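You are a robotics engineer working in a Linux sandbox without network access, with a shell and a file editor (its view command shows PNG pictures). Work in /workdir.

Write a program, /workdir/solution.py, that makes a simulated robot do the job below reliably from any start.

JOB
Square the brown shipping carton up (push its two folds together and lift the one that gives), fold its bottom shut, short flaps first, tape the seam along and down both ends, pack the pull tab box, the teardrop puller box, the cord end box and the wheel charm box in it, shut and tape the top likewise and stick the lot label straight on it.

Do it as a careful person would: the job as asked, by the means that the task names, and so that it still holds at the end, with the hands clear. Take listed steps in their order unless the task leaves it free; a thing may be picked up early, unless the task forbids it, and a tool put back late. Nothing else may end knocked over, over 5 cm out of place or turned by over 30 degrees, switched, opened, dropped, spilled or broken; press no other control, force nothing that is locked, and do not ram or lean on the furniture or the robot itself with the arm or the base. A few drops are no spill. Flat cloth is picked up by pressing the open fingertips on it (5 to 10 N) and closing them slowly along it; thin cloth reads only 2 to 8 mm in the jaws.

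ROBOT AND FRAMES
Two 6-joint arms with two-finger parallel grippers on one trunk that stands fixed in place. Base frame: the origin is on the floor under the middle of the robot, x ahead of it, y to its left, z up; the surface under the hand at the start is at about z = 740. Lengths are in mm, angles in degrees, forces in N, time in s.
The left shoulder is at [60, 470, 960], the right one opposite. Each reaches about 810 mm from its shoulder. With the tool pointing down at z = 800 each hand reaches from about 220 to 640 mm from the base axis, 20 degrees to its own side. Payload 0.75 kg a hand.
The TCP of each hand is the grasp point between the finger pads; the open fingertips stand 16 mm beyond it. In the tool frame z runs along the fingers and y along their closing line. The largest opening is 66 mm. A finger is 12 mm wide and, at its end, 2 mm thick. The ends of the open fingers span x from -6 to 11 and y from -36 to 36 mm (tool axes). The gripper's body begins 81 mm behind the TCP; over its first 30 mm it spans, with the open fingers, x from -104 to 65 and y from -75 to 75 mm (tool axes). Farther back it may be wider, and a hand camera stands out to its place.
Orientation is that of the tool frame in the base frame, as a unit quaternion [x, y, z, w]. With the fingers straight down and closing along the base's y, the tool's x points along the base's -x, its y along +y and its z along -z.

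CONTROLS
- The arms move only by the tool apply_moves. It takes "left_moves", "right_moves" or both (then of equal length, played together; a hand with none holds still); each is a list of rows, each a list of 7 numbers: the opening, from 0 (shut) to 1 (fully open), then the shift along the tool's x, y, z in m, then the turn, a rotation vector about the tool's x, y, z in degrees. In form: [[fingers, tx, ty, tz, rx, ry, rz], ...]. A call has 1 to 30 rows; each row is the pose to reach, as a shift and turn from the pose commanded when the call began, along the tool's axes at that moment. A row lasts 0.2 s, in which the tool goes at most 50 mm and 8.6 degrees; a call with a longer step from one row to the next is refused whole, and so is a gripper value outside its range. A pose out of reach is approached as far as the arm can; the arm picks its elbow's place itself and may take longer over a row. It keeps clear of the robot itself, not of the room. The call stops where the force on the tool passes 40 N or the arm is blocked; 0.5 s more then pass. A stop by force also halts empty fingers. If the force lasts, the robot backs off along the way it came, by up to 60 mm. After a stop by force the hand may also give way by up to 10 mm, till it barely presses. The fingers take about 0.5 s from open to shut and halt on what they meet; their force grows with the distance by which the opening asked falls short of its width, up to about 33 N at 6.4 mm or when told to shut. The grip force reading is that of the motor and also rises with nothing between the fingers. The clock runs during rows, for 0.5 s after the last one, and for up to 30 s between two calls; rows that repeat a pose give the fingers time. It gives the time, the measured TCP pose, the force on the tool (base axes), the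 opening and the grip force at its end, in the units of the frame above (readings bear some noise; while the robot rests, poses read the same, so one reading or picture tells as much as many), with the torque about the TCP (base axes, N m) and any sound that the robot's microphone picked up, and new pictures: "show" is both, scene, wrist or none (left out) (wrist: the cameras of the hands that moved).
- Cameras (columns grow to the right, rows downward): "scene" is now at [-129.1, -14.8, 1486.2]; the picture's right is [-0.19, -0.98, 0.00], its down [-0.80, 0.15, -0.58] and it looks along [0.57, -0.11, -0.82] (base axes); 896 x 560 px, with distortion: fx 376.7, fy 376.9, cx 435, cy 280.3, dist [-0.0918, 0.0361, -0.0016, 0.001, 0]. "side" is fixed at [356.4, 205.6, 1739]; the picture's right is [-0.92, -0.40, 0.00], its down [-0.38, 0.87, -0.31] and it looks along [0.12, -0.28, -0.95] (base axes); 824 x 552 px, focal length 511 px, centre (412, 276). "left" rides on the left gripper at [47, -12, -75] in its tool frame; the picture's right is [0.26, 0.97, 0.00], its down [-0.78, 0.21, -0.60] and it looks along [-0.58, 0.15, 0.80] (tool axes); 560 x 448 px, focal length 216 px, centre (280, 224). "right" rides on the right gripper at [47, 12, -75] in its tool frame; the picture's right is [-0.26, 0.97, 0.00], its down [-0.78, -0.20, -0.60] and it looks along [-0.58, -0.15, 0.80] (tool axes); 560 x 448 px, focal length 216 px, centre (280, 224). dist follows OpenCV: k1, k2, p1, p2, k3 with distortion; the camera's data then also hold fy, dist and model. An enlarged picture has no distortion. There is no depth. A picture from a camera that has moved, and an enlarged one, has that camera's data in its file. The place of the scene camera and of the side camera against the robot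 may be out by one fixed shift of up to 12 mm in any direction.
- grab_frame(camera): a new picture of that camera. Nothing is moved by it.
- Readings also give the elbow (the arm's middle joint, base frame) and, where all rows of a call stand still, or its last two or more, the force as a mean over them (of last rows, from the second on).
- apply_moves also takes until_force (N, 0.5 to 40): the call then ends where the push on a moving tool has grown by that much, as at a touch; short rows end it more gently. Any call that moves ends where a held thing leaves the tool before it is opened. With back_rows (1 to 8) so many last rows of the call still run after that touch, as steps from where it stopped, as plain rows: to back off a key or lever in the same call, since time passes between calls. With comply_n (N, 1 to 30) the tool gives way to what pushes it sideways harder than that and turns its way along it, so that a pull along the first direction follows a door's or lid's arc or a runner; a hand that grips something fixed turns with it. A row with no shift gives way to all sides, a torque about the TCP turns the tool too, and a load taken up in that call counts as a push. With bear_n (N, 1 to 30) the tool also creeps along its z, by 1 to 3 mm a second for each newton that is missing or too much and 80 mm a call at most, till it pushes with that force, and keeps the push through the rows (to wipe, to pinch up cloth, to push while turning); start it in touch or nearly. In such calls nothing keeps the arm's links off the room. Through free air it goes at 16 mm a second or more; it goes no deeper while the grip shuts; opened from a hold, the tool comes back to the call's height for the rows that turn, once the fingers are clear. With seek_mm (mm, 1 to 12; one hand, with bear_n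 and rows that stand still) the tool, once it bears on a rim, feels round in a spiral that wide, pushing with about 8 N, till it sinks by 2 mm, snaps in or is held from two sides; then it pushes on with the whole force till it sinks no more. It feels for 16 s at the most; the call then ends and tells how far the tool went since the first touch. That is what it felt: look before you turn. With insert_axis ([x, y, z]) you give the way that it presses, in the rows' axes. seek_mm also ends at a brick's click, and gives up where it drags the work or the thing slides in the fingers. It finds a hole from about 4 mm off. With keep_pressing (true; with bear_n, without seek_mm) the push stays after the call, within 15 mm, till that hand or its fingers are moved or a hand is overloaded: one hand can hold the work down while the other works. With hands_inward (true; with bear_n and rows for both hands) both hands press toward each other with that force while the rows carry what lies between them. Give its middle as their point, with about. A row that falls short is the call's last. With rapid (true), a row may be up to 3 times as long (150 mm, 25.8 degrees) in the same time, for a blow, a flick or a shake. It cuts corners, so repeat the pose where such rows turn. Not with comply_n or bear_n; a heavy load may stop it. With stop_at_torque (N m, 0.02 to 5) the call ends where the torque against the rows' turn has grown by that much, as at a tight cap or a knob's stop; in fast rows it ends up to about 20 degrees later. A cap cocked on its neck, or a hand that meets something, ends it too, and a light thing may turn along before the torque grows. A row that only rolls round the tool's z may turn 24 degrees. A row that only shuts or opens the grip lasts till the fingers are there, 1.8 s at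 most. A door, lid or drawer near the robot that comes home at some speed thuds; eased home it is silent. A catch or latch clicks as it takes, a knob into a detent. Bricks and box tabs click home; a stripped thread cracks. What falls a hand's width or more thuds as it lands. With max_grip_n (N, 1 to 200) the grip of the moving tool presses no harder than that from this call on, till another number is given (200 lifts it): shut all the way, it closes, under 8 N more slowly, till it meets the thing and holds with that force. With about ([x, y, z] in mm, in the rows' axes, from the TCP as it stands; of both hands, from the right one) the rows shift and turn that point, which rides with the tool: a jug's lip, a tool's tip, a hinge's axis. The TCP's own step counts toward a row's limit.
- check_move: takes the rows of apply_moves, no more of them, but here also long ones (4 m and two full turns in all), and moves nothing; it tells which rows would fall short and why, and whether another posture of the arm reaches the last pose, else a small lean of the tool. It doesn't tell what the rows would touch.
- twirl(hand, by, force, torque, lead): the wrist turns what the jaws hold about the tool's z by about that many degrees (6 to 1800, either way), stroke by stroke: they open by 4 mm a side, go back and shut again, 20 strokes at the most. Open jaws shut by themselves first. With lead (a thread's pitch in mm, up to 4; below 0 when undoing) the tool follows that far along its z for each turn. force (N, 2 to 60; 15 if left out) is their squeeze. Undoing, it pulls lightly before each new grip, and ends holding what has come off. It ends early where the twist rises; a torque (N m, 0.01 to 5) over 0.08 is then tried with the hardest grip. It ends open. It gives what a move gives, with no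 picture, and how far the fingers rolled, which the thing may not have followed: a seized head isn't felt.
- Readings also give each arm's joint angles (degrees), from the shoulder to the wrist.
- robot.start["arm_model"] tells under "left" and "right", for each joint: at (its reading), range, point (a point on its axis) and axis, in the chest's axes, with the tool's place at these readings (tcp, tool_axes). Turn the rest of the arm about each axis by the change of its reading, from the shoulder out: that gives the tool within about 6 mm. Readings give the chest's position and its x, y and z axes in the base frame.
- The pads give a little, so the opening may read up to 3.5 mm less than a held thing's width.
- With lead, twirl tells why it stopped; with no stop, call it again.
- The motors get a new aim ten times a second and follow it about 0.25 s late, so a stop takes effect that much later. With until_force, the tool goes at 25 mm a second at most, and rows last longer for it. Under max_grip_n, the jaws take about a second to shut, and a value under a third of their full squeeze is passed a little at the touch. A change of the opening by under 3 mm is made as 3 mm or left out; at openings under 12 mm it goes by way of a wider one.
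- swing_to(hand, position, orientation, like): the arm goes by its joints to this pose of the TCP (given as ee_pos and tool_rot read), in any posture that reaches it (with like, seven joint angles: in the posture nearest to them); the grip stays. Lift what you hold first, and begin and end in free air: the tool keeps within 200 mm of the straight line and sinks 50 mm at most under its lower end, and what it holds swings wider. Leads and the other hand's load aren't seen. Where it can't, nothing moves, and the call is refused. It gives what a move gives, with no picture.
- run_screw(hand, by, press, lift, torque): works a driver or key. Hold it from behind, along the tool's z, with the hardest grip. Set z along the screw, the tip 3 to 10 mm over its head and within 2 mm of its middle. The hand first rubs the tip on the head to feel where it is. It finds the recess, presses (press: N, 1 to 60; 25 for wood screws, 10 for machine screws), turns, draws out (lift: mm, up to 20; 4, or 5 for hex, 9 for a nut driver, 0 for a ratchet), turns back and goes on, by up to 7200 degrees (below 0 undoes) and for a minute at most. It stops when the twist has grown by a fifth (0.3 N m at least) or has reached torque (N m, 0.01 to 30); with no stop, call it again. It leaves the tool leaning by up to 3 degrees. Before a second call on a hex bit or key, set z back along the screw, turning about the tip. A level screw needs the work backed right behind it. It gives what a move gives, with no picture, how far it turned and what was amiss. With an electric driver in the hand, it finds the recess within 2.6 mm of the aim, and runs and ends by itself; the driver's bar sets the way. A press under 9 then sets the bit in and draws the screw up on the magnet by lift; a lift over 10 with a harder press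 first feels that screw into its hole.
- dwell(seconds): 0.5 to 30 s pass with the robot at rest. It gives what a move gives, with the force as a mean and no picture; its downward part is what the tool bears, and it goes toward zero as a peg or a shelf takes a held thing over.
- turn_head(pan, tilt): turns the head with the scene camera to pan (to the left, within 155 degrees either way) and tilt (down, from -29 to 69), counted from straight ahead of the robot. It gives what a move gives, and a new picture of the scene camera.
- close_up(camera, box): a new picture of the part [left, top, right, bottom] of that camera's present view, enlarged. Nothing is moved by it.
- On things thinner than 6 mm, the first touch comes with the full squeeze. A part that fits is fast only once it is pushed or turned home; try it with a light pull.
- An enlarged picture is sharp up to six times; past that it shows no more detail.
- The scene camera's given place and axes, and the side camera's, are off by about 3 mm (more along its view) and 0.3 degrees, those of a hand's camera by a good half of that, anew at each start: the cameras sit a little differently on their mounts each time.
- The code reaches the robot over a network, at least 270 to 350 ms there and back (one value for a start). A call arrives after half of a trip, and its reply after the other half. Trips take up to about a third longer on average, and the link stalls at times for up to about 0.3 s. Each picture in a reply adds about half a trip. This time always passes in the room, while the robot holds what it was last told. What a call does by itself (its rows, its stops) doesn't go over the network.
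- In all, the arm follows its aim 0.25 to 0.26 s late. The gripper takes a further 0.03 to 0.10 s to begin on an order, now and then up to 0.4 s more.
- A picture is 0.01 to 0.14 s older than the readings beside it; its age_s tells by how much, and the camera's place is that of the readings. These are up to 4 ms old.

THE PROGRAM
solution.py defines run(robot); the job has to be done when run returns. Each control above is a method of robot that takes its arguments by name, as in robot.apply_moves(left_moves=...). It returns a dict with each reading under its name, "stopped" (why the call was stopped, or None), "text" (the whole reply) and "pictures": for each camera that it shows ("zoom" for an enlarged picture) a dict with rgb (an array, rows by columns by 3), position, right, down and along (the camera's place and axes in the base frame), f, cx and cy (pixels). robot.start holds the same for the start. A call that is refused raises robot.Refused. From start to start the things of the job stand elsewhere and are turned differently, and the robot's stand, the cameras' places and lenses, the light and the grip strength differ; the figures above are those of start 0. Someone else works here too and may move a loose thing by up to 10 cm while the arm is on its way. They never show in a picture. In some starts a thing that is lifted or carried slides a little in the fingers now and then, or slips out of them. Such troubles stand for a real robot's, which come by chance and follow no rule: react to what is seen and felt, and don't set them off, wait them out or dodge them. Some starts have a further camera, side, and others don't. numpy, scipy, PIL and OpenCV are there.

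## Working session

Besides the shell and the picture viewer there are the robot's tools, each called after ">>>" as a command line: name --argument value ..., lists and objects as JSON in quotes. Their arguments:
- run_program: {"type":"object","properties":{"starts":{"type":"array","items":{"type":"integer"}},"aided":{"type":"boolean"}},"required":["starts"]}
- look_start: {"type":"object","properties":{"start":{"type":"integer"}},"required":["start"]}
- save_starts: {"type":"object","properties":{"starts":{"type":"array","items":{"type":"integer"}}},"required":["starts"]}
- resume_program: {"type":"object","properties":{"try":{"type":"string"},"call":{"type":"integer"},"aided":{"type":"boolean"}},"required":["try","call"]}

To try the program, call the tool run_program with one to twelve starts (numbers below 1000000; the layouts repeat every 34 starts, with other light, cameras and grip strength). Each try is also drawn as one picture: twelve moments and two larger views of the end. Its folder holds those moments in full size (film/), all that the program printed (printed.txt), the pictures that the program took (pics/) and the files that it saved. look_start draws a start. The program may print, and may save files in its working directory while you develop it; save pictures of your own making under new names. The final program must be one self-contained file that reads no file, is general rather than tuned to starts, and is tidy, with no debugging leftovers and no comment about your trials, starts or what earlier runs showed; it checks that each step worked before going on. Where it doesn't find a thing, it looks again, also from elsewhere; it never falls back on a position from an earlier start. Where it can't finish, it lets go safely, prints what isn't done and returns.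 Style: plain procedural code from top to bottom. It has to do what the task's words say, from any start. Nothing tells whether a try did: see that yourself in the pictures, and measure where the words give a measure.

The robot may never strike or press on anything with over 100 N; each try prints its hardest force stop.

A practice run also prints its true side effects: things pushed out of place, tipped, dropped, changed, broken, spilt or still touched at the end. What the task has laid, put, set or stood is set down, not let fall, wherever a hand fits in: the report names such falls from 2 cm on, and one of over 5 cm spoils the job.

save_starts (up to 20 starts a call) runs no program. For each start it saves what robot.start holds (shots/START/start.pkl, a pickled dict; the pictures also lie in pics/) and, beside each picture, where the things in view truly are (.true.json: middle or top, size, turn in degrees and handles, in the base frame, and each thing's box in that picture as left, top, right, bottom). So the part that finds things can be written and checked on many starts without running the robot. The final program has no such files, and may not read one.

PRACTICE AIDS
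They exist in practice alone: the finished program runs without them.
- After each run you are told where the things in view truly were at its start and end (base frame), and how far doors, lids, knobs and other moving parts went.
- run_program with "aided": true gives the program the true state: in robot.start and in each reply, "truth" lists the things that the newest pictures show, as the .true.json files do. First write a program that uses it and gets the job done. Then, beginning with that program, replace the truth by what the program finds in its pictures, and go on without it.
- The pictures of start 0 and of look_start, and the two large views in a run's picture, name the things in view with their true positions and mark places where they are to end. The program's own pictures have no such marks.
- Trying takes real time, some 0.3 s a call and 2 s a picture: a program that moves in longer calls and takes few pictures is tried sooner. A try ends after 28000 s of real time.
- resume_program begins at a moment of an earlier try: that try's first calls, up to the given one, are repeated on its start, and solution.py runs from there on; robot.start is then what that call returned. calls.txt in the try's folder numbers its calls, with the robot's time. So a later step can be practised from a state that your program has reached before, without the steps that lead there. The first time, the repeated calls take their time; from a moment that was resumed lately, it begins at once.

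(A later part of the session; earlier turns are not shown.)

```bash
cd /workdir && cat dev/vision.py dev/find.py
```

```text
# ---------------------------------------------------------------- pictures

eyes = {}


def mount_eye(camera, picture):
    """Notes a camera's lens and its place: on its hand, or in the base frame for the scene camera."""
    p, R = arm[camera]['read'] if camera in arm else (np.zeros(3), np.eye(3))
    eyes[camera] = dict(camera=camera, position=R.T @ (vec(picture['position']) - p), f=picture['f'],
                        axes=R.T @ np.column_stack([picture[k] for k in ('right', 'down', 'along')]),
                        centre=vec(picture['cx'], picture['cy']), size=vec(picture['rgb'].shape[1::-1]))


def project(view, points):
    local = (vec(points) - view['position']) @ view['axes']
    return local[:, :2] / np.maximum(local[:, 2:], 20) * view['f'] + view['centre']


def cast(view, pixels, z):
    """Where the lines of sight through these pixels meet the level z."""
    rays = np.column_stack([(pixels - view['centre']) / view['f'], np.ones(len(pixels))]) @ view['axes'].T
    return view['position'] + rays * ((z - view['position'][2]) / np.minimum(rays[:, 2], -.01))[:, None]


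def look(camera, points, margin=25):
    """An enlarged picture round these points (margin in mm), with its hues and the camera's true pose."""
    view = dict(eyes[camera])
    if camera in arm:
        p, R = arm[camera]['at'], arm[camera]['facing']
        view.update(position=p + R @ view['position'], axes=R @ view['axes'])
    pixels = project(view, points)
    margin *= view['f'] / np.linalg.norm(np.mean(points, 0) - view['position'])
    box = np.r_[np.clip(pixels.min(0) - margin, 0, view['size'] - 40), np.clip(pixels.max(0) + margin, 40, view['size'])]
    return develop(view, bot.close_up(camera=camera, box=[int(v) for v in box])['pictures']['zoom'])


def develop(view, picture):
    rgb = cv2.GaussianBlur(picture['rgb'].astype(np.float32), (0, 0), 1) + 4
    r, g, b = np.moveaxis(rgb, 2, 0)
    view.update(f=picture['f'], centre=vec(picture['cx'], picture['cy']), red=np.log(r / g), warm=np.log(g / b),
                light=rgb.mean(2), brown=r - b, white=np.log(b))
    view['rgb'] = picture['rgb']  # dbg
    return view


def hue(view, name):
    """The pixels that show card (taped or not), or one of the plain colours."""
    red, warm, light = view['red'], view['warm'], view['light']
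    return {'card': (red > .04) & (red < .6) & (warm > .2) & (red < warm + .05) & (light > 35),
            'orange': (red > .2) & (warm > .62) & (red < warm - .2),
            'yellow': (red > -.08) & (red < .27) & (warm > .72),
            'green': (red < -.4) & (warm > .2),
            'red': (red > .55) & (warm < .5),
            'grey': (np.abs(red + .07) < .1) & (np.abs(warm - .07) < .13) & (light > 60)}[name]


def morph(mask, how, size):
    return cv2.morphologyEx(mask.astype(np.uint8), how, cv2.getStructuringElement(cv2.MORPH_ELLIPSE, (int(size) | 1,) * 2)) > 0


def block(xs, ys, zs):
    return vec([(x, y, z) for x in xs for y in ys for z in zs])


def disc(x, y, radius, zs):
    return vec([(x + radius * cosd(a), y + radius * sind(a), z) for a in range(0, 360, 15) for z in zs])


def at(pose, points):
    """Points shifted and turned by a pose (x, y, yaw)."""
    return vec(points) @ rz(pose[2]).T + [pose[0], pose[1], 0]


def placed(pose, parts):
    return [at(pose, part) for part in parts]


def cover(view, parts):
    """The pixels that these convex parts would cover."""
    mask = np.zeros(view['light'].shape, np.uint8)
    for part in parts:
        cv2.fillConvexPoly(mask, cv2.convexHull(np.clip(project(view, part), -5000, 5000).astype(np.int32)), 1)
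    return mask > 0


def outlines(mask, least=150):
    """The outlines of a mask's patches, largest first."""
    tidy = morph(morph(mask, cv2.MORPH_OPEN, 3), cv2.MORPH_CLOSE, 5)
    found = cv2.findContours(tidy.astype(np.uint8), cv2.RETR_EXTERNAL, cv2.CHAIN_APPROX_NONE)[0]
    return [c[:, 0] for c in sorted(found, key=cv2.contourArea, reverse=True) if cv2.contourArea(c) > least]


def patches(view, mask, z):
    """The mask's patches as rectangles on the level z: (x, y, yaw of the long side, length, width)."""
    found = []
    for line in outlines(mask):
        centre, sides, yaw = cv2.minAreaRect(cast(view, line + .5, z)[:, :2].astype(np.float32))
        found.append(vec(*centre, yaw + 90 * (sides[0] < sides[1]), max(sides), min(sides)))
    return found


def rim(view, mask, parts):
    """Edge pixels of the mask's patches that lie mostly on these parts, without those next to the dark robot."""
    expected = cover(view, parts)
    found = [np.zeros((0, 2), int)]
    if (mask & expected).sum() > 200:
        hidden = morph(~mask & (view['light'] < .62 * np.median(view['light'][mask & expected])), cv2.MORPH_OPEN, 13)
        hidden = morph(hidden, cv2.MORPH_DILATE, 11)
        hidden[:3], hidden[-3:], hidden[:, :3], hidden[:, -3:] = True, True, True, True
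        for line in outlines(mask):
            patch = cv2.fillPoly(np.zeros(mask.shape, np.uint8), [line], 1) > 0
            if (patch & expected).sum() > .35 * min(patch.sum(), expected.sum()):
                found.append(line[~hidden[line[:, 1], line[:, 0]]])
    return np.vstack(found)[::4] + .5


def gaps(view, edge, parts):
    """How far (about in mm) each edge pixel lies outside the silhouette of these convex parts."""
    each = []
    for part in parts:
        pixels = project(view, part)
        hull = pixels[cv2.convexHull(pixels.astype(np.float32), returnPoints=False)[:, 0]]
        normal = (np.roll(hull, -1, 0) - hull)[:, ::-1] * [1, -1]
        normal /= np.linalg.norm(normal, axis=1, keepdims=True) + 1e-9
        each.append((edge @ normal.T - (hull * normal).sum(1)).max(1))
    return (np.min(each, 0) + .5) * np.linalg.norm(parts[0][0] - view['position']) / view['f']


def fit(misses, guess, spread, scales=(20, 12, 12, 8, 6, 4, 3, 2, 2, 1.5, 1, 1, 1, 1)):
    """Least squares that heeds outliers less and less, and stays within about spread of the guess."""
    x, spread = vec(guess), vec(spread)
    for scale in scales:
        r = misses(x)
        J = np.column_stack([(misses(x + d) - r) * 1000 for d in np.eye(len(x)) / 1000])
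        weight = .12 / (scale ** 2 + r ** 2)
        x = x - np.linalg.solve(J.T @ (J * weight[:, None]) + np.diag(spread ** -2), J.T @ (weight * r) + (x - guess) / spread ** 2)
    return x


def overhead(view, image, pose, z, radius, scale):
    """The image as seen from above on the level z: a square round the pose, with its columns along the pose's x."""
    lens = vec([view['f'], 0, view['centre'][0] - .5], [0, view['f'], view['centre'][1] - .5], [0, 0, 1])
    plane = np.column_stack([scale * rz(pose[2])[:, :2], at(pose, [-radius, -radius, z]) - view['position']])
    return cv2.warpPerspective(image.astype(np.float32), lens @ view['axes'].T @ plane, (int(2 * radius / scale) + 1,) * 2,
                               flags=cv2.INTER_LINEAR | cv2.WARP_INVERSE_MAP, borderMode=cv2.BORDER_REPLICATE)


def bright_rectangle(view, image, size, z, near, reach, scale, yaws):
    """The pose within reach at which a level rectangle is brighter than its surroundings on all four sides, and how clearly."""
    soft = cv2.GaussianBlur(image.astype(np.float32), (0, 0), max(scale, 1) * view['f'] / np.linalg.norm(vec(*near[:2], z) - view['position']))
    a, b = np.round(vec(size) / 2 / scale).astype(int)
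    rim_width = max(a, b) + 2
    radius = reach + rim_width * scale
    best = None, -1
    for yaw in yaws:
        dy, dx = np.gradient(overhead(view, soft, (*near[:2], yaw), z, radius, scale), scale)
        steep = np.hypot(dx, dy) + .02 / scale
        ends, sides = cv2.blur(dx / steep, (1, 2 * b - 3)), cv2.blur(dy / steep, (2 * a - 3, 1))
        edges = vec([np.roll(ends, a, 1), -np.roll(ends, -a, 1), np.roll(sides, b, 0), -np.roll(sides, -b, 0)])
        score = (edges.min(0) + edges.mean(0) / 2)[rim_width:-rim_width, rim_width:-rim_width] / 1.5
        j, i = np.unravel_index(score.argmax(), score.shape)
        if score[j, i] > best[1]:
            best = vec(*at((*near[:2], yaw), [i * scale - reach, j * scale - reach, 0])[:2], yaw), score[j, i]
    return best


# ---------------------------------------------------------------- finding things

BOXES = {'pull tab box': 'yellow', 'teardrop puller box': 'green', 'cord end box': None, 'wheel charm box': 'red'}
BOX_HEIGHT, LABEL_LEVEL = 34, 815
RESTS = {'left': vec(240, 520, 1040), 'right': vec(240, -520, 1040)}

# The flat carton: x across its folds, y to the left; its upper layer bulges a little.
FLAT_CARTON = [np.column_stack([part[:, :2], np.interp(part[:, 1], [-260, -40, 110], [751.2, 752, 744.2])]) for part in (
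    block((-45.5, 45.5), (-260.7, -40, 110.5), [0]), block((-117.2, 117.2), (-257.3, -40, 106), [0]),
    block((-120.7, 120.7), (-257.3, -43), [0]))] + [block((-120.7, 120.7), (-107, 106), [743.6])]

# The red parts of the tape gun, x from its handle to its roller.
GUN_HUB, GUN_HANDLE = disc(37.5, 9, 36.5, [793]), block((-150, -22), (-28.3, -8.6), (754, 781))

seen = {}


def square(near, reach):
    return block((near[0] - reach, near[0] + reach), (near[1] - reach, near[1] + reach), (TABLE, TABLE + 60))


def upper_side(yaw):
    return (yaw + 90) % 180 - 90


def card(view, parts):
    """The pixels of bare card, without the table's tint beside it."""
    mask = hue(view, 'card') & (view['warm'] < .62)
    inside = mask & cover(view, parts)
    return mask & (view['brown'] > .55 * np.median(view['brown'][inside])) if inside.any() else mask


def outline_pose(view, mask, parts_at, guess, spread):
    """The pose that puts the silhouette of parts_at(pose) on the mask's edge, and the share of the edge that agrees."""
    edge = rim(view, mask, parts_at(guess))
    if len(edge) < 30:
        return guess, 0
    pose = fit(lambda x: gaps(view, edge, parts_at(x)), guess, spread)
    return pose, np.mean(np.abs(gaps(view, edge, parts_at(pose))) < 2.5)


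def spot_flat_carton(view, near, reach):
    solid = morph(morph(hue(view, 'card') & (view['warm'] < .62), cv2.MORPH_CLOSE, 5), cv2.MORPH_OPEN, view['f'] / 25)
    for x, y, yaw, length, width in patches(view, solid, TABLE + 8):
        if 320 < length < 470 and 200 < width < 330:
            pose = vec(x, y, upper_side(yaw + 90))
            pose[:2] = at(pose, [0, 75, 0])[:2]
            mask = card(view, placed(pose, FLAT_CARTON))
            pose, share = outline_pose(view, mask, lambda x: placed(x, FLAT_CARTON), pose, [50, 50, 20])
            if share > .5:
                return pose


def spot_gun(view, near, reach):
    red = hue(view, 'red')
    found = patches(view, red, TABLE + 45)
    for hub in (p for p in found if 55 < p[4] <= p[3] < 100):
        for handle in (p for p in found if 90 < p[3] < 190 and p[4] < 65 and 100 < np.linalg.norm(p[:2] - hub[:2]) < 165):
            pose = vec(*hub[:2], np.degrees(np.arctan2(*(hub - handle)[1::-1])) - 12)
            pose[:2] = at(pose, [-38, -9, 0])[:2]
            pose, share = outline_pose(view, red, lambda x: placed(x, [GUN_HUB, GUN_HANDLE]), pose, [30, 30, 15])
            if share > .5:
                return pose


def spot_rectangle(view, size, z, near, reach, yaws):
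    pose, clear = bright_rectangle(view, view['white'], size, z, near, reach, 2, yaws)
    if clear > .4:
        pose, clear = bright_rectangle(view, view['white'], size, z, pose, 5, .5, pose[2] + np.arange(-4, 4.1, .5))
        return pose if clear > .4 else None


def spot_label(view, near, reach):
    return spot_rectangle(view, (114, 76), LABEL_LEVEL, near, reach, range(-60, 61, 4))


def spot_box(view, near, reach, colour):
    """A coloured box is told by its colour and placed by its label; the white one by its whole top."""
    if colour is None:
        return spot_rectangle(view, (90, 52), TABLE + BOX_HEIGHT, near, reach, range(0, 180, 4))
    for patch in patches(view, hue(view, colour), TABLE + 22):
        if 70 < patch[3] < 140 and 40 < patch[4] < 110:
            pose = spot_rectangle(view, (77, 39), TABLE + BOX_HEIGHT, patch, 24, range(0, 180, 4))
            if pose is not None:
                return pose


# For each thing: how to spot it, its radius, and the middle and reach of the part of the table where it belongs.
THINGS = {'flat carton': (spot_flat_carton, 290, (450, -150), 200), 'tape gun': (spot_gun, 190, (480, -500), 200),
          'label': (spot_label, 80, (600, 120), 240),
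          **{name: (partial(spot_box, colour=colour), 65, (420, 200), 300) for name, colour in BOXES.items()}}


def rest(*hands):
    move(**{h: [to(vec(*aim(h)[:2], max(aim(h)[2], 1000)))] for h in hands})
    move(**{h: via(h, RESTS[h], DOWN) for h in hands})


def gaze(h, p, target, roll=0):
    """Way points that take a hand to p with its camera on the target."""
    return via(h, p, axes(target - p, np.cross(UP, p - arm[h]['shoulder'])) @ rz(roll) @ ry(22)) + [to()]


def glance(name, camera, near):
    """The pose of a thing in a close view of the place near, or None."""
    spot, radius = THINGS[name][:2]
    return None if near is None else spot(look(camera, square(near, radius), 10), near, 16)


def find(name, hand=None):
    """The pose (x, y, yaw) of a thing on the table: where it was, elsewhere, with the arms out of the way, or from a hand."""
    spot, radius, home, reach = THINGS[name]

    def wide(camera):
        return glance(name, camera, spot(look(camera, square(home, reach + radius / 2), 0), home, reach))

    pose = glance(name, hand, seen.get(name)) if hand else None
    if pose is None:
        pose = glance(name, 'scene', seen.get(name))
    if pose is None:
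        pose = wide('scene')
    free = [h for h in HANDS if not arm[h]['holds']]
    if pose is None:
        rest(*free)
        pose = wide('scene')
    for h in sorted(free, key=lambda h: abs(RESTS[h][1] - home[1])):
        if pose is None:
            go(h, gaze(h, (RESTS[h] + vec(*home, 1060)) / 2, vec(*home, TABLE)))
            pose = wide(h)
            rest(h)
    if pose is None:
        raise Trouble(f'the {name} was not found')
    seen[name] = pose
    return pose


def moved(was, now):
    """About how far, in mm, a thing has moved between two poses."""
    return np.hypot(np.linalg.norm(now[:2] - was[:2]), upper_side(now[2] - was[2]))


def see_carton(parts_at, guess, spread):
    """The opened carton's pose (and shape) near a guess, from its silhouette."""
    view = look('scene', np.vstack(parts_at(guess)), 120)
    mask = hue(view, 'card')
    pose, share = outline_pose(view, mask, parts_at, guess, spread)
    lines = outlines(mask & cover(view, [square(guess, 160) + [0, 0, dz] for dz in (0, 100)]))
    if share < .7 and lines:
        middles = [cast(view, line.mean(0, keepdims=True), 830)[0, :2] for line in (lines[0], outlines(cover(view, parts_at(guess)))[0])]
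        other = outline_pose(view, mask, parts_at, np.r_[guess[:2] + middles[0] - middles[1], guess[2:]], spread)
        pose, share = max((pose, share), other, key=lambda found: found[1])
    noteview('carton', view, mask, parts_at(pose), pose, share)
    if share < .35:
        raise Trouble('the carton does not look as it should')
    return pose


def table_edges():
    """The x of the table's front edge and the y of its left edge."""
    view = look('scene', block((170, 750), (-400, 620), [TABLE]), 0)
    top = overhead(view, np.log(view['light']), (450, 150, 0), TABLE, 450, 3)
    ahead = np.percentile(top[:210, :140], 85, axis=0)
    front = 3 * np.flatnonzero((ahead < np.median(ahead[-30:]) - .4) | (np.arange(140) < 73))[-1] + 3
    bare = overhead(view, (view['warm'] < .3) & (view['light'] > 55), (450, 150, 0), TABLE, 450, 3)
    return front, 310 + 3 * np.r_[bare[204:274, front // 3 + 20:front // 3 + 110].mean(1) < .4, True].argmax()


# ---------------------------------------------------------------- calibration

# Places and rolls from which each hand's camera views the flat carton.
VIEWS = {'left': [(280, 70, 990, 20), (380, 30, 940, 30), (440, 30, 940, 50), (460, 80, 930, -40), (340, 170, 910, -50),
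                  (410, 100, 990, -130), (450, 30, 1020, -160)],
         'right': [(280, -480, 950, -40), (440, -340, 1010, -110), (330, -300, 990, -110), (370, -260, 970, -30),
                   (400, -340, 920, 60), (410, -280, 930, 90), (380, -360, 980, 140)]}

# Unknowns: the carton's pose; each camera's shift and turn on its mount; each arm's joint offsets and shift.
UNKNOWNS = {'scene': slice(3, 9), 'left': slice(9, 24), 'right': slice(24, 39)}
SPREADS = np.r_[[50] * 3, [7] * 3, [.3] * 3, ([1.7] * 3 + [.17] * 3 + [3] * 6 + [6] * 3) * 2]


def sighting(camera, pose):
    """The flat carton's edge in a new picture, and the arm's readings with it."""
    parts = placed(pose, FLAT_CARTON)
    view = look(camera, at(pose, block((-122, 122), (-260, 110), [TABLE + 6])), 50)
    shot = dict(camera=camera, f=view['f'], centre=view['centre'], edge=rim(view, card(view, parts), parts))
    if camera in arm:
        shot.update(read=arm[camera]['read'], q=vec(latest[camera + '_joint angles'])[JOINTS])
    return shot


def sighting_gaps(shots, x):
    parts, each = placed(x[:3], FLAT_CARTON), []
    for shot in shots:
        camera, error = shot['camera'], x[UNKNOWNS[shot['camera']]]
        p, R = np.zeros(3), np.eye(3)
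        if camera in arm:
            (p0, R0, _, _), (p1, R1, _, _) = forward(camera, shot['q']), forward(camera, shot['q'] + error[6:12])
            p, R = shot['read'][0] + p1 - p0 + error[12:], R1 @ R0.T @ shot['read'][1]
        view = dict(shot, position=p + R @ (eyes[camera]['position'] + error[:3]), axes=R @ rot(error[3:6]) @ eyes[camera]['axes'])
        each.append(gaps(view, shot['edge'], parts))
    return each


def calibrate():
    """Brings both arms and all cameras into one frame by viewing the flat carton from many sides."""
    for _ in range(3):
        pose = find('flat carton')
        shots = [sighting('scene', pose)]
        for places in zip(*VIEWS.values()):
            move(*[gaze(h, vec(place[:3]), at(pose, [0, -75, TABLE]), place[3]) for h, place in zip(HANDS, places)])
            shots += [sighting(h, pose) for h in HANDS]
        rest(*HANDS)
        if moved(pose, find('flat carton')) > 2:
            continue
        shots = [shot for shot in shots if len(shot['edge']) > 30]
        x = fit(lambda x: np.concatenate(sighting_gaps(shots, x)), np.r_[pose, np.zeros(36)], SPREADS,
                (20, 12, 12, 8, 6, 4, 3, 2, 2, 1.5) + (1,) * 10)
        good = [shot['camera'] for shot, gap in zip(shots, sighting_gaps(shots, x)) if np.median(np.abs(gap)) < 1.5]
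        note('calibrated', x, [np.median(np.abs(gap)) for gap in sighting_gaps(shots, x)])
        if 'scene' in good and all(good.count(h) >= 5 for h in HANDS):
            break
    else:
        raise Trouble('the arms and cameras could not be calibrated')
    for camera, eye in eyes.items():
        error = x[UNKNOWNS[camera]]
        eye.update(position=eye['position'] + error[:3], axes=rot(error[3:6]) @ eye['axes'])
        if camera in arm:
            arm[camera].update(offset=error[6:12], shift=error[12:])
    take_readings(dict(latest))
    for h in HANDS:
        restart(h)
    seen['flat carton'] = x[:3]
```

```bash
cd /workdir && cat dev/prep.py dev/m1.py
```

```text
# ---------------------------------------------------------------- making room

PLATE_FRONT = 187
LIP_Y, HOOK_X = 50, -35


def between(start, goal, f):
    return vec(start) + (vec(goal) - start) * f


def outline(pose, xs, ys):
    """A rectangle on the table, by its corners in order."""
    return at(pose, [(xs[0], ys[0], 0), (xs[1], ys[0], 0), (xs[1], ys[1], 0), (xs[0], ys[1], 0)])[:, :2]


def apart(a, b):
    """The gap between two such rectangles; below zero they overlap."""
    gaps_found = []
    for one, other in ((a, b), (b, a)):
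        normal = (np.roll(one, -1, 0) - one)[:, ::-1] * [1, -1]
        normal /= np.linalg.norm(normal, axis=1, keepdims=True)
        gaps_found.append(((other @ normal.T).min(0) - (one * normal).sum(1)).max())
    return max(gaps_found)


def feeder_outline():
    return outline(seen['label'], (-58, 88), (-61, 61))


def gun_outlines():
    return [outline(seen['tape gun'], *sides) for sides in (((-16, 92), (-30, 48)), ((-1, 77), (-45, 63)), ((-154, 0), (-31, -6)),
                                                           ((-35, 155), (-64, 25)))]


def hook(pose, angle, out=0):
    """Place and orientation for the right finger that holds the right fold up while the walls stand at that angle."""
    fold = vec(HOOK_X, -110 - 150 * cosd(angle) - 4 * sind(angle), 744 + 150 * sind(angle) - 4 * cosd(angle))
    under, slope = np.interp(angle, [2, 25], [4, 14]), max(angle, 54)
    return (at(pose, fold + under * vec(0, cosd(slope), -sind(slope)) - out * vec(0, sind(slope), cosd(slope))),
            rz(pose[2]) @ rx(np.interp(angle, [60, 150], [30, 50])) @ DOWN)


def lip_hold(pose, x, y, z):
    """Place and orientation for the shut left fingers, leaning back so that the upper layer can rise past them."""
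    return at(pose, [x, y, z]), rz(pose[2]) @ ry(-45) @ rx(-10) @ rz(-90) @ DOWN


def far_things():
    """Points of whatever stands behind the flat carton, told by its sharp edges."""
    x, y = seen['label'][:2]
    view = look('scene', block((x, x + 200), (y - 550, y), [TABLE]), 0)
    dy, dx = np.gradient(overhead(view, cv2.GaussianBlur(np.log(view['light']), (0, 0), 1.5), (x + 230, y - 320, 0), TABLE, 220, 2), 2)
    points = np.argwhere(np.hypot(dx, dy)[:, :90] > .025)[::5, ::-1] * 2.0 + [x + 10, y - 540]
    known = [outline(seen['flat carton'], (-140, 145), (-280, 130)), outline(seen['tape gun'], (-160, 240), (-140, 80))]
    return vec([(x + 200, y)] + [p for p in points if all(cv2.pointPolygonTest(k.astype(np.float32), tuple(p), False) < 0 for k in known)])


def squaring_room(pose, front, things, behind):
    """The least room, in mm, that the arms, the table and the other things leave for squaring the carton at a pose."""
    def slack(h, wrist):
        return 555 - np.linalg.norm(at(pose, wrist) - arm[h]['shoulder'])

    room = min(slack('left', [-265, LIP_Y + 37, 895]), slack('right', [HOOK_X, -170, 1000]),
               at(pose, [(-255, LIP_Y, 0), (-270, LIP_Y + 40, 0), (-125, -265, 0), (HOOK_X - 30, -373, 0)])[:, 0].min() - PLATE_FRONT,
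               at(pose, [(-140, LIP_Y + 40, 0), (-125, LIP_Y, 0), (HOOK_X - 10, -275, 0)])[:, 0].min() - front)
    if room < -30:
        return room
    zones = outline(pose, (-122, 122), (-262, 232)), outline(pose, (HOOK_X - 30, HOOK_X + 30), (-330, -260))
    beyond = (behind - pose[:2]) @ rz(pose[2])[:2, :2]
    return min(room, np.maximum(beyond[:, 0] - 122, beyond[:, 1] - 232).min(), *[apart(zone, thing) for zone in zones for thing in things])


def squaring_pose(front):
    """A pose with room for squaring, near to where the flat carton lies."""
    now, things, behind = seen['flat carton'], gun_outlines() + [feeder_outline()], far_things()
    poses = [now] + list(block(range(390, 540, 8), range(-290, 0, 8), range(-36, 10, 4)))
    return max(poses, key=lambda pose: min(squaring_room(pose, front, things, behind), 20) - np.linalg.norm((pose - now) * [1, 1, 3]) / 20)


def drag_flat_carton(goal):
    """Slides the flat carton to the goal under the right fingertips."""
    def press(pose, z, push=0):
        return to(at(pose, [0, -120, z]), rz(pose[2]) @ DOWN, 1, -push * UP)

    arm['right']['contact'] = TIP
    for _ in range(5):
        pose = find('flat carton')
        if moved(pose, goal) < 5:
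            return
        go('right', via('right', *press(pose, 860)[:3]))
        if moved(pose, find('flat carton')) > 5:
            continue
        go('right', press(pose, 765), step=25)
        go('right', [press(pose, 749), press(pose, 749, 5), to()], step=5)
        go('right', [press(between(pose, goal, f), 749, 5) for f in (.25, .5, .75, 1, 1, 1)], step=8, turn=2.5)
        go('right', [press(goal, 753), press(goal, 765), press(goal, 900)], step=25)
        flat_report('dragged', goal)
    if moved(find('flat carton'), goal) > 15:
        raise Trouble('the flat carton could not be slid to a free place')


# ---------------------------------------------------------------- boxes

def box_outline(pose):
    return outline(pose, (-45, 45), (-26, 26))


def box_grip(pose, floor):
    """Fingertip place and tool orientation for a box whose long side runs along the pose's x."""
    ahead = rz(pose[2])[:, 0]
    return at(pose, [15, 0, floor + BOX_HEIGHT - 14]), leaning(ahead, 20, np.cross(UP, ahead))


def strain(h, p, R):
    """How awkward a pose of the contact point is for the arm; under 100 it is easy."""
    p = p - R @ arm[h]['contact']
    q, miss = inverse(h, p, R, posture(h, p, R))
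    return 50 * miss + abs(q[5]) / 2 + abs(q[3]) / 4 + 4 * max(0, 55 - q[2]) + 5 * max(0, 30 - q[4])


def finger_room(name, pose):
    """The gap that the open fingers round a box leave to the other boxes and the feeder."""
    others = [box_outline(seen[other]) for other in BOXES if other != name and other in seen]
    return min([apart(outline(pose, (-2, 28), (-39, 39)), other) for other in others]
               + [apart(outline(pose, (-25, 20), (-52, 52)), feeder_outline())])


def easiest_way(name, pose):
    """A box's pose, or that turned by half, whichever is better to grip, and how awkward it is."""
    ways = [(way, strain('left', *box_grip(way, TABLE + 50)) + 12 * max(0, 6 - finger_room(name, way)))
            for way in (pose, pose + [0, 0, 180])]
    return min(ways, key=lambda way: way[1])


def take_box(name, height):
    """Picks a box up by its long sides and lifts it by that height. Gives the pose at which it stood."""
    a = arm['left']
    a['contact'] = TIP
    pose = find(name)
    for _ in range(4):
        p, R = box_grip(easiest_way(name, pose)[0], TABLE)
        go('left', to(vec(*aim('left')[:2], max(aim('left')[2], 860))))
        go('left', via('left', p + 100 * UP, R, 1) + [to(p + 60 * UP)])
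        was, pose = pose, find(name, 'left')
        if moved(was, pose) < 10 and np.linalg.norm(aim('left') - p) < 100:
            break
    pose = easiest_way(name, pose)[0]
    p, R = box_grip(pose, TABLE)
    box_report('hover', name, was, pose)
    go('left', via('left', p + 60 * UP, R, 1) + [to(p + 28 * UP)])
    settle('left')
    go('left', [to(p)] + SHUT_JAWS + [to(), to()], step=10, max_grip_n=14)
    if not 46 < a['width'] < 56:
        raise Trouble(f'the {name} was not gripped')
    a['holds'] = name
    go('left', [to(p + 15 * UP), to(p + height * UP)], step=20)
    box_report('lifted', name)
    return pose


def put_box(pose, floor, clear, tilt=0):
    """Sets the held box down there, from that height; tilted, it lands on its right edge and rocks flat."""
    p, R = box_grip(pose, floor)
    edge, Q = at(pose, [0, -26, floor]), rot(rz(pose[2])[:, 0] * tilt)
    p, R = edge + Q @ (p - edge), Q @ R
    above = vec(p[0], p[1], clear)
    go('left', via('left', above, R))
    settle('left')
    box_report('above', arm['left']['holds'])
    go('left', [to(p + 18 * UP)], step=15)
    go('left', [to(p + UP), to()], step=5)
    arm['left']['holds'] = None
    go('left', [to(p + 2 * UP, g=.92), to(), to(), to(p + 25 * Q @ UP), to(above + 9 * (Q @ UP - UP))], step=20)
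    go('left', to(g=1), max_grip_n=200)


def parking_room(pose, zones):
    return min(apart(box_outline(pose), zone) for zone in zones)


def park_box(name, zones, edges):
    """Takes a box out of the zones that the work needs, to a free place on the left."""
    pose = find(name)
    if parking_room(pose, zones) > 0:
        return
    others = [box_outline(seen[other]) for other in BOXES if other != name] + [feeder_outline()]
    places = block(range(285, 620, 5), range(180, 480, 10), (0, 90))
    for place in sorted(places, key=lambda place: np.hypot(place[0] - 330, (place[1] - 410) * 1.5) + (place[2] == 0) * 15):
        corners = box_outline(place)
        if (corners[:, 0].min() > edges[0] + 5 and corners[:, 1].max() < edges[1] - 5 and parking_room(place, zones) > 5
                and parking_room(place, others) > 24 and easiest_way(name, place)[1] < 190):
            break
    else:
        raise Trouble(f'there is no place for the {name}')
    passing = min(apart(outline(between(pose, place, f), (-50, 50), (-50, 50)), feeder_outline()) for f in (0, .2, .4, .6, .8))
    height = 46 if passing > 15 else 92
    take_box(name, height)
    put_box(easiest_way(name, place)[0], TABLE, TABLE + 20 + height)
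    seen[name] = place
    box_report('parked', name, place)
    if parking_room(find(name), zones) < -5:
        raise Trouble(f'the {name} is still in the way')


def make_room(edges):
    """Parks the boxes on the left and slides the flat carton to where it can be squared."""
    for name in ('tape gun', 'label', *BOXES):
        find(name)
    goal = squaring_pose(edges[0])
    note('goal', goal, seen['flat carton'], edges)
    zones = [outline((0, 0, 0), (0, x), (-400, y)) for x, y in ((900, 150), (470, 235))]
    zones += [outline((0, 0, 0), (328, 412), (0, 325)), outline(goal, (-130, 130), (0, 245))]
    waiting = list(BOXES)
    while waiting:
        name = max(waiting, key=lambda name: min(finger_room(name, seen[name]), 8) + seen[name][1] / 100)
        attempt(park_box, name, zones, edges)
        waiting.remove(name)
    rest('left')
    attempt(drag_flat_carton, goal)


# ---------------------------------------------------------------- squaring

def tube(shape):
    """The opened carton on its side: shape is its pose and the angle of its end walls."""
    base = block((-120, 120), np.array([-1, 1]) * (111 + 3 * sind(shape[3])), [741])
    return [at(shape, np.vstack([base, base + [0, -150 * cosd(shape[3]), 4 + 152 * sind(shape[3])]]))]


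def hold_lip(pose):
    """Presses the left fingers on the narrow lip by which the carton's lower layer stands out."""
    go('left', to(*lip_hold(pose, -134, LIP_Y + 40, 762)), step=20)
    go('left', to(*lip_hold(pose, -134, LIP_Y + 40, 750)), step=5)
    if not feel({'left': -UP}, hold=2):
        raise Trouble('the table was not felt')
    table, lift = point('left')[2], 6.5
    for _ in range(4):
        go('left', [to(*lip_hold(pose, -132, LIP_Y + 20, table + lift + 7), push=[0, 0, 0]), to(), to(*lip_hold(pose, -129, LIP_Y, table + lift)), to()], step=5)
        go('left', [to(*lip_hold(pose, -115, LIP_Y, table + lift)), to(*lip_hold(pose, -112, LIP_Y, table + lift - 4))], step=3)
        feel({'left': -UP}, hold=5)
        height = point('left')[2] - table
        note('lip', table, lift, height)
        if 1.8 < height < 6:
            return go('left', to(push=-10 * UP))
        lift += -2.5 if height > 6 else 1.5
        go('left', to(aim('left') + 12 * UP, push=[0, 0, 0]))
        pose = find('flat carton')
    raise Trouble('the lip of the carton was not felt')


def square_carton():
    """Holds the left fold's side down, pushes the right fold toward it and lifts that until the carton stays square."""
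    arm['left']['contact'], arm['right']['contact'] = vec(6, 2, 16), vec(2.5, -33, 16)
    pose = find('flat carton')
    p, R = hook(pose, 2)
    move(via('left', *lip_hold(pose, -125, LIP_Y + 40, 850), 0), via('right', at(pose, [HOOK_X, -275, 850]), R, 1))
    if moved(pose, find('flat carton')) > 6:
        raise Trouble('the flat carton was moved')
    hold_lip(pose)
    pose = find('flat carton')
    go('right', [to(at(pose, [HOOK_X, -272, 765]))], step=20)
    go('right', [to(at(pose, [HOOK_X, -272, 750]))], step=5)
    feel({'right': -UP}, hold=2)
    low, across = (point('right')[2] - TABLE) * UP, rz(pose[2])[:, 1]
    note('low', low)

    def sweep(angles, push):
        go('right', [to(hook(pose, angle)[0] + low, hook(pose, angle)[1], push=push * across) for angle in angles], step=10)

    go('right', to(hook(pose, 2, -1)[0] + low, push=1.5 * across), step=3)
    sweep(range(5, 41, 5), 1)
    flat_report('40')
    shape = see_carton(tube, np.r_[pose, 40], [10, 10, 5, 15])
    if abs(shape[3] - 40) > 12:
        raise Trouble('the carton did not open')
    angle = 40
    for top in (140, 144, 148, 152, 156):
        sweep(np.linspace(angle, top, 16), 1)
        flat_report(top)
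        sweep(np.linspace(top, 72, 12), 0)
        flat_report('rest')
        shape, angle = see_carton(tube, np.r_[shape[:3], 88], [10, 10, 5, 15]), 72
        if shape[3] > 87:
            break
    move([to(push=[0, 0, 0]), to(aim('left') - 10 * rz(pose[2])[:, 0] + 12 * UP), to(lip_hold(pose, -150, LIP_Y + 60, 900)[0])],
         [to(), to(aim('right') - 25 * across + 25 * UP), to(aim('right') - 60 * across + 100 * UP)])
    rest('left')
    return shape


def stand_carton_up(shape, goal):
    """Pinches the upper flap of the carton's bottom and stands the carton on its head at the goal."""
    def pinch(Q, middle, bend, back=0):
        R = ry(bend) @ axes([cosd(30), sind(30), 0], -UP)
        return middle + Q @ ([-46, 0, 76.5] + ry(bend) @ [-62, 0, 0] - back * R[:, 2]), Q @ R

    a = arm['right']
    a['contact'] = PAD
    lying, middle = rz(shape[2]), at(shape, [0, -75 * cosd(shape[3]), 818])
    p, R = pinch(lying, middle, 15, 45)
    go('right', via('right', p + 60 * UP, R, .8) + [to(p - 4 * UP)])
    if moved(shape, see_carton(tube, shape, [30, 30, 15, 5])) > 8:
        raise Trouble('the carton was moved')
    go('right', [to(pinch(lying, middle, 15)[0] - 8 * UP), to(g=.4), to(*pinch(lying, middle, 15), 0), to(), to(), to()], step=15)
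    note('pinched', a['width'])
    if a['width'] < .8:
        raise Trouble("the carton's flap was not gripped")
    a['holds'] = 'carton'
    go('right', to(*pinch(lying, middle + 25 * UP, 5)), step=10)
    turn, end = rotvec(rz(goal[2]) @ ry(90) @ lying.T), vec(goal[0], goal[1], 862)
    go('right', [to(*pinch(rot(turn * f) @ lying, between(middle, end, f) + (10 + 40 * sind(162 * f)) * UP, 0)) for f in (.25, .5, .75, 1)], turn=5)
    go('right', [to(*pinch(rot(turn) @ lying, end - 3 * UP, 0)), to()], step=6)
    a['holds'] = None
    go('right', [to(g=.6), to(), to(), to(aim('right') - 55 * a['R'][:, 2])], step=15)
def run(robot):
    start_arms(robot)
    for h in HANDS:
        mount_eye(h, robot.start['pictures'][h])
        restart(h)
    rest(*HANDS)
    if not DRY:
        mount_eye('scene', bot.turn_head(pan=-7, tilt=52)['pictures']['scene'])
        calibrate()
    edges = table_edges()
    make_room(edges)
    shape = square_carton()
    stand_carton_up(shape, vec(max(385, edges[0] + 85), -45, 0))
    if not DRY: carton_pose()
```

```bash
cd /workdir && cat dev/steps.py dev/dry.py; cat b.sh r.sh o.sh
```

```text
# ---------------------------------------------------------------- folding

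HALF_LENGTH, HALF_WIDTH = 114, 78
TIP = vec(2.5, 0, 16)
PAD = vec(2.5, 0, 6)
SHUT_JAWS = [to(g=0), to(), to(), to()]
carton = {}


def stand_at(centre, yaw):
    """Notes where the carton stands: s runs along its seam to the left, c across it away from the robot."""
    carton.update(centre=vec(centre[0], centre[1], 0), yaw=yaw, s=rz(yaw) @ vec(0, 1, 0), c=rz(yaw) @ vec(1, 0, 0))
    return carton['s'], carton['c']


def on(s, c, z):
    return carton['centre'] + s * carton['s'] + c * carton['c'] + z * UP


def leaning(toward, by, closing):
    """Tool orientation for fingers that point down and, by that angle, toward a level direction."""
    return axes(toward * sind(by) - UP * cosd(by), closing)


def short_flap_arc(end, hinge, angle, off=0):
    """The place for a fingertip that pushes a short flap (end: 1 left, -1 right) which stands at that angle."""
    r = 62 - angle / 6
    return on(end * (111 - r * sind(angle) + (7 + off) * cosd(angle)), 0, hinge + r * cosd(angle) + (7 + off) * sind(angle))


def fold_short_flaps(hinge, goal):
    """Creases the right flap until it stays down, and leaves the left hand holding the left one down."""
    s, c = carton['s'], carton['c']
    arm['right']['contact'], arm['left']['contact'] = PAD, TIP

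    def pinch(angle, back=0):
        Q, R = rot(-carton['c'] * angle), leaning(carton['c'], 25, carton['s'])
        return on(-111, -10, hinge) + Q @ (67 * UP - back * R[:, 2]), Q @ R

    go('right', via('right', *pinch(0, 55), .55) + [to(*pinch(0, 25)), to(*pinch(0))] + SHUT_JAWS)
    go('right', [to(*pinch(a)) for a in (8, 16, 24, 32, 40, 32, 24)], turn=4)
    was = carton['centre'], carton['yaw']
    way = []
    for f in (.25, .5, .75, 1):
        s, c = stand_at(was[0] + (goal[0] - was[0]) * f, was[1] + (goal[1] - was[1]) * f)
        way.append(to(*pinch(22)))
    go('right', way + [to(), to(g=.35), to(), to(*pinch(22, 45))], step=15, turn=4)
    check('creased')

    arm['right']['contact'] = TIP
    left, right = leaning(-s, 28, c), leaning(s, 50, -c)
    move(via('left', on(175, 0, hinge + 70), left, 1), [to(on(-150, 0, hinge + 120), right, 1)])
    move([to(on(135, 0, hinge - 5)), to(on(118, 0, hinge - 5))], [to(short_flap_arc(-1, hinge, 10, 25)), to(short_flap_arc(-1, hinge, 18, 4))], step=20)
    pushes = [(a, 3 * cosd(a) * s) for a in (30, 45, 60, 75, 90)]
    move([to(push=-f) for a, f in pushes], [to(short_flap_arc(-1, hinge, a), push=f - 4 * sind(a) * UP) for a, f in pushes] + [to()], step=8)
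    check('pushed')
    upright = leaning(c, 10, s)
    move([to(push=[0, 0, 0]), to(aim('left') + 15 * s, g=0), to(short_flap_arc(1, hinge, 0, 10) + 20 * c)],
         [to(short_flap_arc(-1, hinge, 70, 10), push=[0, 0, 0]), to(on(-95, 0, hinge + 85)), to(on(-92, 0, hinge + 85), upright)])
    go('right', [to(on(-92, 0, hinge + 40)), to(on(-92, 0, hinge - 23)), to(on(-109, 0, hinge - 23), g=14 / 66), to(), to()], step=12)
    check('straddled')
    go('right', [to(g=.5), to(on(-88, 0, hinge - 20), g=.8)], step=8)
    pushes = [(a, 4 * cosd(a) * s) for a in (0, 15, 30, 45, 60, 75, 92)]
    move([to(short_flap_arc(1, hinge, a) + 20 * c, push=-f - 3 * sind(a) * UP) for a, f in pushes] + [to()],
         [to(push=f) for a, f in pushes], step=8)
    check('left pushed')
    go('right', [to(on(-92, 0, hinge - 20), g=1, push=[0, 0, 0]), to(), to(on(-92, 0, hinge + 95))], step=20)
    check('shorts')


def fold_long_flaps(hinge):
    """Creases both long flaps and leaves the left hand holding them shut."""
    s, c = carton['s'], carton['c']
    arm['right']['contact'] = PAD

    def pinch(side, angle, back=0):
        Q, R = rot(-side * s * angle), leaning(s, 58, side * c)
        return on(-94, side * 75.5, hinge) + Q @ (63 * UP - back * R[:, 2]), Q @ R

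    go('right', via('right', on(-150, -76, hinge + 125), pinch(-1, 0)[1], .5) + [to(*pinch(-1, 0, 45)), to(*pinch(-1, 0, 20)), to(*pinch(-1, 0))] + SHUT_JAWS)
    go('right', [to(*pinch(-1, a)) for a in range(8, 49, 8)], turn=4)
    check('near 48')
    go('left', [to(on(100, 20, hinge + 28), push=[0, 0, 0]), to(on(165, 0, hinge + 85), leaning(-s, 28, c), 1)])
    go('right', [to(*pinch(-1, a)) for a in (56, 64, 72, 78, 78, 65, 52, 44)] + [to(g=.3), to(), to(*pinch(-1, 42, 55))], turn=4.5)
    check('near')
    go('right', [to(aim('right') - 15 * s + 40 * UP)])
    go('right', via('right', on(-145, 60, hinge + 110), pinch(1, 0)[1], .5) + [to(*pinch(1, 0, 45)), to(*pinch(1, 0, 20)), to(*pinch(1, 0))] + SHUT_JAWS)
    go('right', [to(*pinch(1, a)) for a in range(8, 73, 8)], turn=4)
    check('far')
    go('left', [to(on(85, -20, hinge + 85)), to(on(75, -20, hinge + 65)), to(on(75, -12, hinge + 45)), to(on(75, 0, hinge + 30), push=-4 * UP)], step=12)
    go('right', [to(*pinch(1, 60), .35), to(), to(aim('right') - 45 * s + 8 * UP), to(aim('right') - 100 * s + 50 * UP)], step=15)
    check('out')
    go('left', [to(on(75, 0, hinge + 18), g=.7, push=-8 * UP), to(on(75, 0, hinge + 6), g=.5, push=-15 * UP), to()], step=5)
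    check('shut')


# ---------------------------------------------------------------- taping

GRIP_ON_GUN = vec(-40, -18.3, 5)
ROLLER_IN_HAND = vec(-179, -32.2, 5)


def gun_leaning(by):
    """Tool orientation in which the gun's handle leads along the seam, raised by that angle."""
    s = carton['s']
    return axes(carton['c'], UP * cosd(by) - s * sind(by))


def take_gun(place, yaw):
    a = arm['right']
    a['contact'] = vec(2.5, 0, 0)
    grip = place + rz(yaw) @ GRIP_ON_GUN
    go('right', via('right', grip + 130 * UP, rz(yaw) @ DOWN, 1) + [to(grip + 60 * UP), to(grip + 28 * UP)])
    settle('right')
    go('right', [to(grip)] + SHUT_JAWS, step=10)
    a.update(holds='tape gun', load=2.6, load_at=vec(-70, 25, 0))
    go('right', [to(grip + 30 * UP), to(grip + 100 * UP)], step=15)
    go('right', to([420, -470, 1000]))


def put_gun_back(place, yaw):
    a = arm['right']
    a['contact'] = vec(2.5, 0, 0)
    grip = place + rz(yaw) @ GRIP_ON_GUN
    go('right', via('right', vec(420, -470, 1020), rz(yaw) @ DOWN) + [to(grip + 110 * UP), to(grip + 40 * UP)])
    go('right', [to(grip), to()], step=8)
    a.update(holds=None, load=0.0)
    go('right', [to(), to(g=.8), to(), to(), to(grip + 60 * UP), to(grip + 180 * UP)])


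def tape_seam(top, skip=0):
    """Rolls one strip up the right end, along the seam and down the left end, and cuts it."""
    s, c = carton['s'], carton['c']
    a = arm['right']
    if not skip:
        go('right', via('right', on(-172, 0, top + 190), gun_leaning(68)))
        a['contact'] = ROLLER_IN_HAND
        go('right', [to(on(-152, 0, top - 25), gun_leaning(90)), to(on(-142, 0, top - 45))], step=20)
        rep('right', 'free')
        settle('right')
        check('gun')

    go('right', [to(on(-126, 0, top - 45)), to(push=5 * s), to(), to(on(-126, 0, top - 6))], step=5)
    check('wall')
    go('right', [to(on(-126, 0, top + 16)), to(on(-108, 0, top + 20), push=[0, 0, 0]), to(on(-90, 0, top + 18))], step=5)
    check('over')
    go('right', [to(on(-88, 0, top + 12)), to(push=-6 * UP), to()], step=5)
    check('edge')
    if (aim('right') - point('right')) @ s > 20:
        raise Trouble('edge')
    go('right', to(on(0, 0, top + 12), gun_leaning(90)), step=10)
    away = unit(.62 * s + .78 * c)
    go('left', [to(push=[0, 0, 0]), to(on(85, 15, top + 30)), to(on(66, 58, top + 30), leaning(-away, 50, np.cross(away, UP)), .45),
                to(on(62, 55, top + 4)), to(push=-14 * UP)], step=15)
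    check('half')
    go('right', [to(on(60, 0, top + 12), gun_leaning(60), push=-5 * UP), to(on(105, 0, top + 12), gun_leaning(42), push=-4 * UP)], step=8, turn=4)
    check('end')
    go('right', [to(on(122, 0, top + 12), gun_leaning(40)), to(on(134, 0, top + 4), push=-2 * UP), to(on(132, 0, top - 6), push=[0, 0, 0]), to()], step=5)
    check('off')
    go('right', [to(on(126, 0, top - 6)), to(push=-4 * s), to()], step=5)
    check('edge2')
    go('right', [to(on(126, 0, top - 48)), to()], step=5)
    check('wall2')
    for lean in (50, 60, 70):
        go('right', [to(R=gun_leaning(lean)), to()], turn=3)
        check('cut')
        if 'snap' in latest['text']:
            break
    go('right', [to(push=[0, 0, 0]), to(on(150, 0, top - 35), gun_leaning(65)), to(on(150, -10, top + 50), gun_leaning(75))], step=15)
    go('left', [to(push=[0, 0, 0]), to(aim('left') + 40 * UP + 30 * away), to(on(200, 150, top + 100))])
    check('taped')
    go('right', [to(on(0, -20, top + 60), gun_leaning(90)), to(on(-130, -20, top + 60))])


# ---------------------------------------------------------------- carrying the carton

def clasp(pose, z, roll, gap=0, squeeze=0):
    """Way points at which the open fingertips of both hands point at the carton's end walls."""
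    s, c = stand_at(*pose)
    lean = 90 - 12 * cosd(roll)
    return [to(on(end * (HALF_LENGTH + gap), 0, z), rot(-s * roll) @ leaning(-end * s, lean, -end * c), 1, -end * squeeze * s)
            for end in (1, -1)]


def both(legs, **options):
    return move(*map(list, zip(*legs)), **options)


def take_carton(z, roll, squeeze):
    pose = carton['centre'], carton['yaw']
    for h in HANDS:
        arm[h]['contact'] = TIP
    move(*[via(h, *way[:3]) for h, way in zip(HANDS, clasp(pose, 970, roll, 50))])
    both([clasp(pose, z + 30, roll, 25), clasp(pose, z, roll, 14)])
    settle(*HANDS, within=2, tries=2)
    both([clasp(pose, z, roll, 1)] + [clasp(pose, z, roll, 1, squeeze)] * 2, step=6)
    check('clasped')
    return pose


def leave_carton(pose, z, roll, squeeze):
    both([clasp(pose, z - 4, roll, 1, squeeze)] * 2, step=5)
    check('down')
    both([clasp(pose, z - 2, roll, 1), clasp(pose, z + 2, roll, 15)], step=6)
    both([clasp(pose, z + 40, roll, 30), clasp(pose, 980, roll, 50)])


def turn_over(goal):
    """Lifts the carton between both hands, rolls it half a turn and sets it down at the goal."""
    start = take_carton(828, -15, 5)
    both([clasp(start, 850, -15, 1, 5)] + [clasp(between(start, goal, f), 885, -15, 1, 5) for f in (1 / 3, 2 / 3, 1)], step=15, turn=4)
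    check('lifted')
    both([clasp(goal, 885, roll, 1, 5) for roll in (30, 75, 120, 165)], turn=6)
    check('rolled')
    both([clasp(goal, 835, 165, 1, 5)], step=12)
    leave_carton(goal, 821, 165, 5)
    check('upright')


def shift_carton(goal):
    """Carries the upright carton to the goal, barely off the table."""
    start = take_carton(821, 160, 7)
    both([clasp(between(start, goal, f), 829, 160, 1, 7) for f in (0, 1 / 3, 2 / 3, 1)], step=12, turn=3)
    leave_carton(goal, 821, 160, 7)
    check('shifted')
"""dry.py [start]: plays solution.py on a kinematic stand-in; prints per-call joint margins where they are poor"""
import sys,pickle,builtins,traceback,numpy as np
G={'__name__':'sol'}; exec(compile(open('/workdir/solution.py').read(),'solution.py','exec'),G); globals().update({k:v for k,v in G.items() if k not in('print','__name__')})
VERB='-v' in sys.argv
sys.path.insert(0,'/workdir/dev'); from sweep import cloud; CL=cloud(.5)[::3]
class Dry:
    class Refused(Exception): pass
    def __init__(s,st):
        s.start=st; s.q={h:vec(st[h+'_joint angles'])[JOINTS] for h in HANDS}; s.t=0; s.g={h:1 for h in HANDS}; s.cmd={}
        start_arms(s)
        if 'STATE' in G:
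            for h in HANDS: s.q[h]=vec(G['STATE'][h]['q'])-vec(G['STATE'][h].get('offset',[0]*6)); s.cmd[h]=tuple(map(vec,G['STATE'][h]['sent']))
            s.start={**st,**s.reply(),'arm_model':st['arm_model']}
    def reply(s):
        r={'stopped':None,'text':'','time':s.t,'chest position':s.start['chest position']}
        for h in HANDS:
            p,R=forward(h,s.q[h])[:2]
            r.update({h+'_ee_pos':p,h+'_tool_rot':Rotation.from_matrix(R).as_quat(),h+'_joint angles':np.insert(s.q[h],2,0),h+'_wrist_force':np.zeros(3),h+'_torque':np.zeros(3),h+'_gripper_width':max(66*s.g[h],51 if getattr(s,'grip',0)==14 and h=='left' else 3),h+'_gripper_force':0})
        return r
    def line(s): return [f.lineno-OFFS for f in traceback.extract_stack() if f.filename=='solution.py' and f.lineno>OFFS][-2:]
    def apply_moves(s,**k):
        s.grip=k.get('max_grip_n',getattr(s,'grip',0))
        for h in HANDS:
            if h+'_moves' not in k: continue
            p0,R0=s.cmd[h]; Q=[s.q[h]]; miss=0
            for r in k[h+'_moves']:
                s.cmd[h]=p0+R0@vec(r[1:4])*1000,R0@rot(r[4:]); s.g[h]=r[0]; q,m=inverse(h,*s.cmd[h],Q[-1]); Q.append(q); miss=max(miss,m)
            Q=vec(Q); s.q[h]=Q[-1]; lo,hi=arm[h]['range']; mar=np.minimum(Q-lo,hi-Q).min(0); jump=np.abs(np.diff(Q,axis=0)).max()
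            bad=[f'miss {miss:.0f}']*int(miss>1)+[f'elbow {Q[:,2].min():.0f}']*int(Q[:,2].min()<42)+[f'pitch {np.abs(Q[:,4]).min():.0f}']*int(np.abs(Q[:,4]).min()<17)+[f'j{mar.argmin()} margin {mar.min():.0f}']*int(mar.min()<8)+[f'jump {jump:.0f}']*int(jump>22)
            P=np.vstack([CL@(R0@rot(r[4:])).T+p0+R0@vec(r[1:4])*1000 for r in k[h+'_moves']]); P=P[P[:,2]<843]; bad+=[f'plate {P[:,0].min():.0f}'] if len(P) and P[:,0].min()<183 else []
            if bad or VERB: print('L',s.line(),h[0],aim(h).round(),Q[-1].round(),*bad)
        s.t+=.2*len(r)+1; return s.reply()
    def swing_to(s,hand,position,orientation,like=None):
        s.cmd[hand]=vec(position),Rotation.from_quat(orientation).as_matrix(); s.q[hand],m=inverse(hand,*s.cmd[hand],vec(like)[JOINTS])
        if m>1 or VERB: print('L',s.line(),'swing',hand,s.q[hand].round(),round(m))
        return s.reply()
    def dwell(s,seconds): return s.reply()
OFFS=open('/workdir/solution.py').read().split('# ---- end of aids')[0].count('\n')+1+(2 if 'STATE' in G else 0)
G['DRY']=True; G['print']=lambda *a:None
for n in ('snap','mark','others','angs','rep','note'): G[n]=lambda *a,**k:None
G['carton_pose']=lambda show=True:G['EXPECT']
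def feel(ways,**k):
    for h in ways: G['move'](**{h:to(vec(*aim(h)[:2],744 if k.get('hold')==5 else 740))}); arm[h]['at']=arm[h]['p'].copy(); arm[h]['facing']=arm[h]['R']
    return True
G['feel']=feel
L=pickle.load(open('/workdir/dev/layouts.pkl','rb'))
if 'find' in G:
    G['find']=lambda name,hand=None:seen[name]
    G['see_carton']=lambda parts,guess,spread:guess
    G['far_things']=lambda:vec([(seen["label"][0]+75,y) for y in np.arange(-450,-140,20)+seen["label"][1]])
    def fr(tag,goal=None):
        if tag=='dragged': seen['flat carton']=goal
    G['flat_report']=fr
st=pickle.load(open('/workdir/shots/29/start.pkl','rb'))
for n in [int(a) for a in sys.argv[1:] if a.isdigit()] or [29]:
    print('== layout',n)
    if 'find' in G: seen.clear(); seen.update({k:v.copy() for k,v in L[n].items() if k in THINGS}); G['table_edges']=lambda:L[n]['edges']
    try: G['run'](Dry(st))
    except Trouble as e: print('TROUBLE',e)
    if 'find' in G and VERB: print({k[:4]:v.round().tolist() for k,v in seen.items()})
#!/bin/bash
# b.sh files... : build solution.py from core + dbg + given dev files
cd /workdir; f=""; for x in "$@"; do f="$f dev/$x.py"; done; cat dev/core.py dev/dbg.py $f > solution.py; python3 -m py_compile solution.py
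#!/bin/bash
# r.sh run mark files... : build solution.py for a resume at that mark; prints the call number
cd /workdir; run=$1; mk=$2; shift 2
python3 - "$run" "$mk" > dev/_state.py <<'P'
import sys
run,mk=sys.argv[1:3]
import glob
d=glob.glob(f'/workdir/runs/{run}*')[0]
L=[l for l in open(d+'/marks.txt') if l.split()[0]==mk][-1]
print('import json\nSTATE=json.loads(r"""'+L.split(' ',1)[1].strip()+'""")')
import json
t=json.loads(L.split(' ',1)[1]).get('time')
c=[l.strip() for l in open(d+'/calls.txt') if 'dwell' in l and (t is None or abs(float(l.split()[1])-t)<.6)]
print(d.split('/')[-1],c,file=sys.stderr)
P
./b.sh _state "$@"
#!/bin/bash
# o.sh [cols width names...] : show out.txt of last run and montage
cd /workdir; d=$(ls -dt runs/*/ | head -1); echo $d; cut -c1-${CUT:-190} $d/out.txt | tail -${TAIL:-80}
rm -f v/a.png; if [ -n "$1" ]; then c=$1; w=$2; shift 2; f=""; for n in "$@"; do for g in $d/$n.png; do [ -f $g ] && f="$f $g"; done; done; python3 dev/mont.py v/a.png $c $w $f; fi
```

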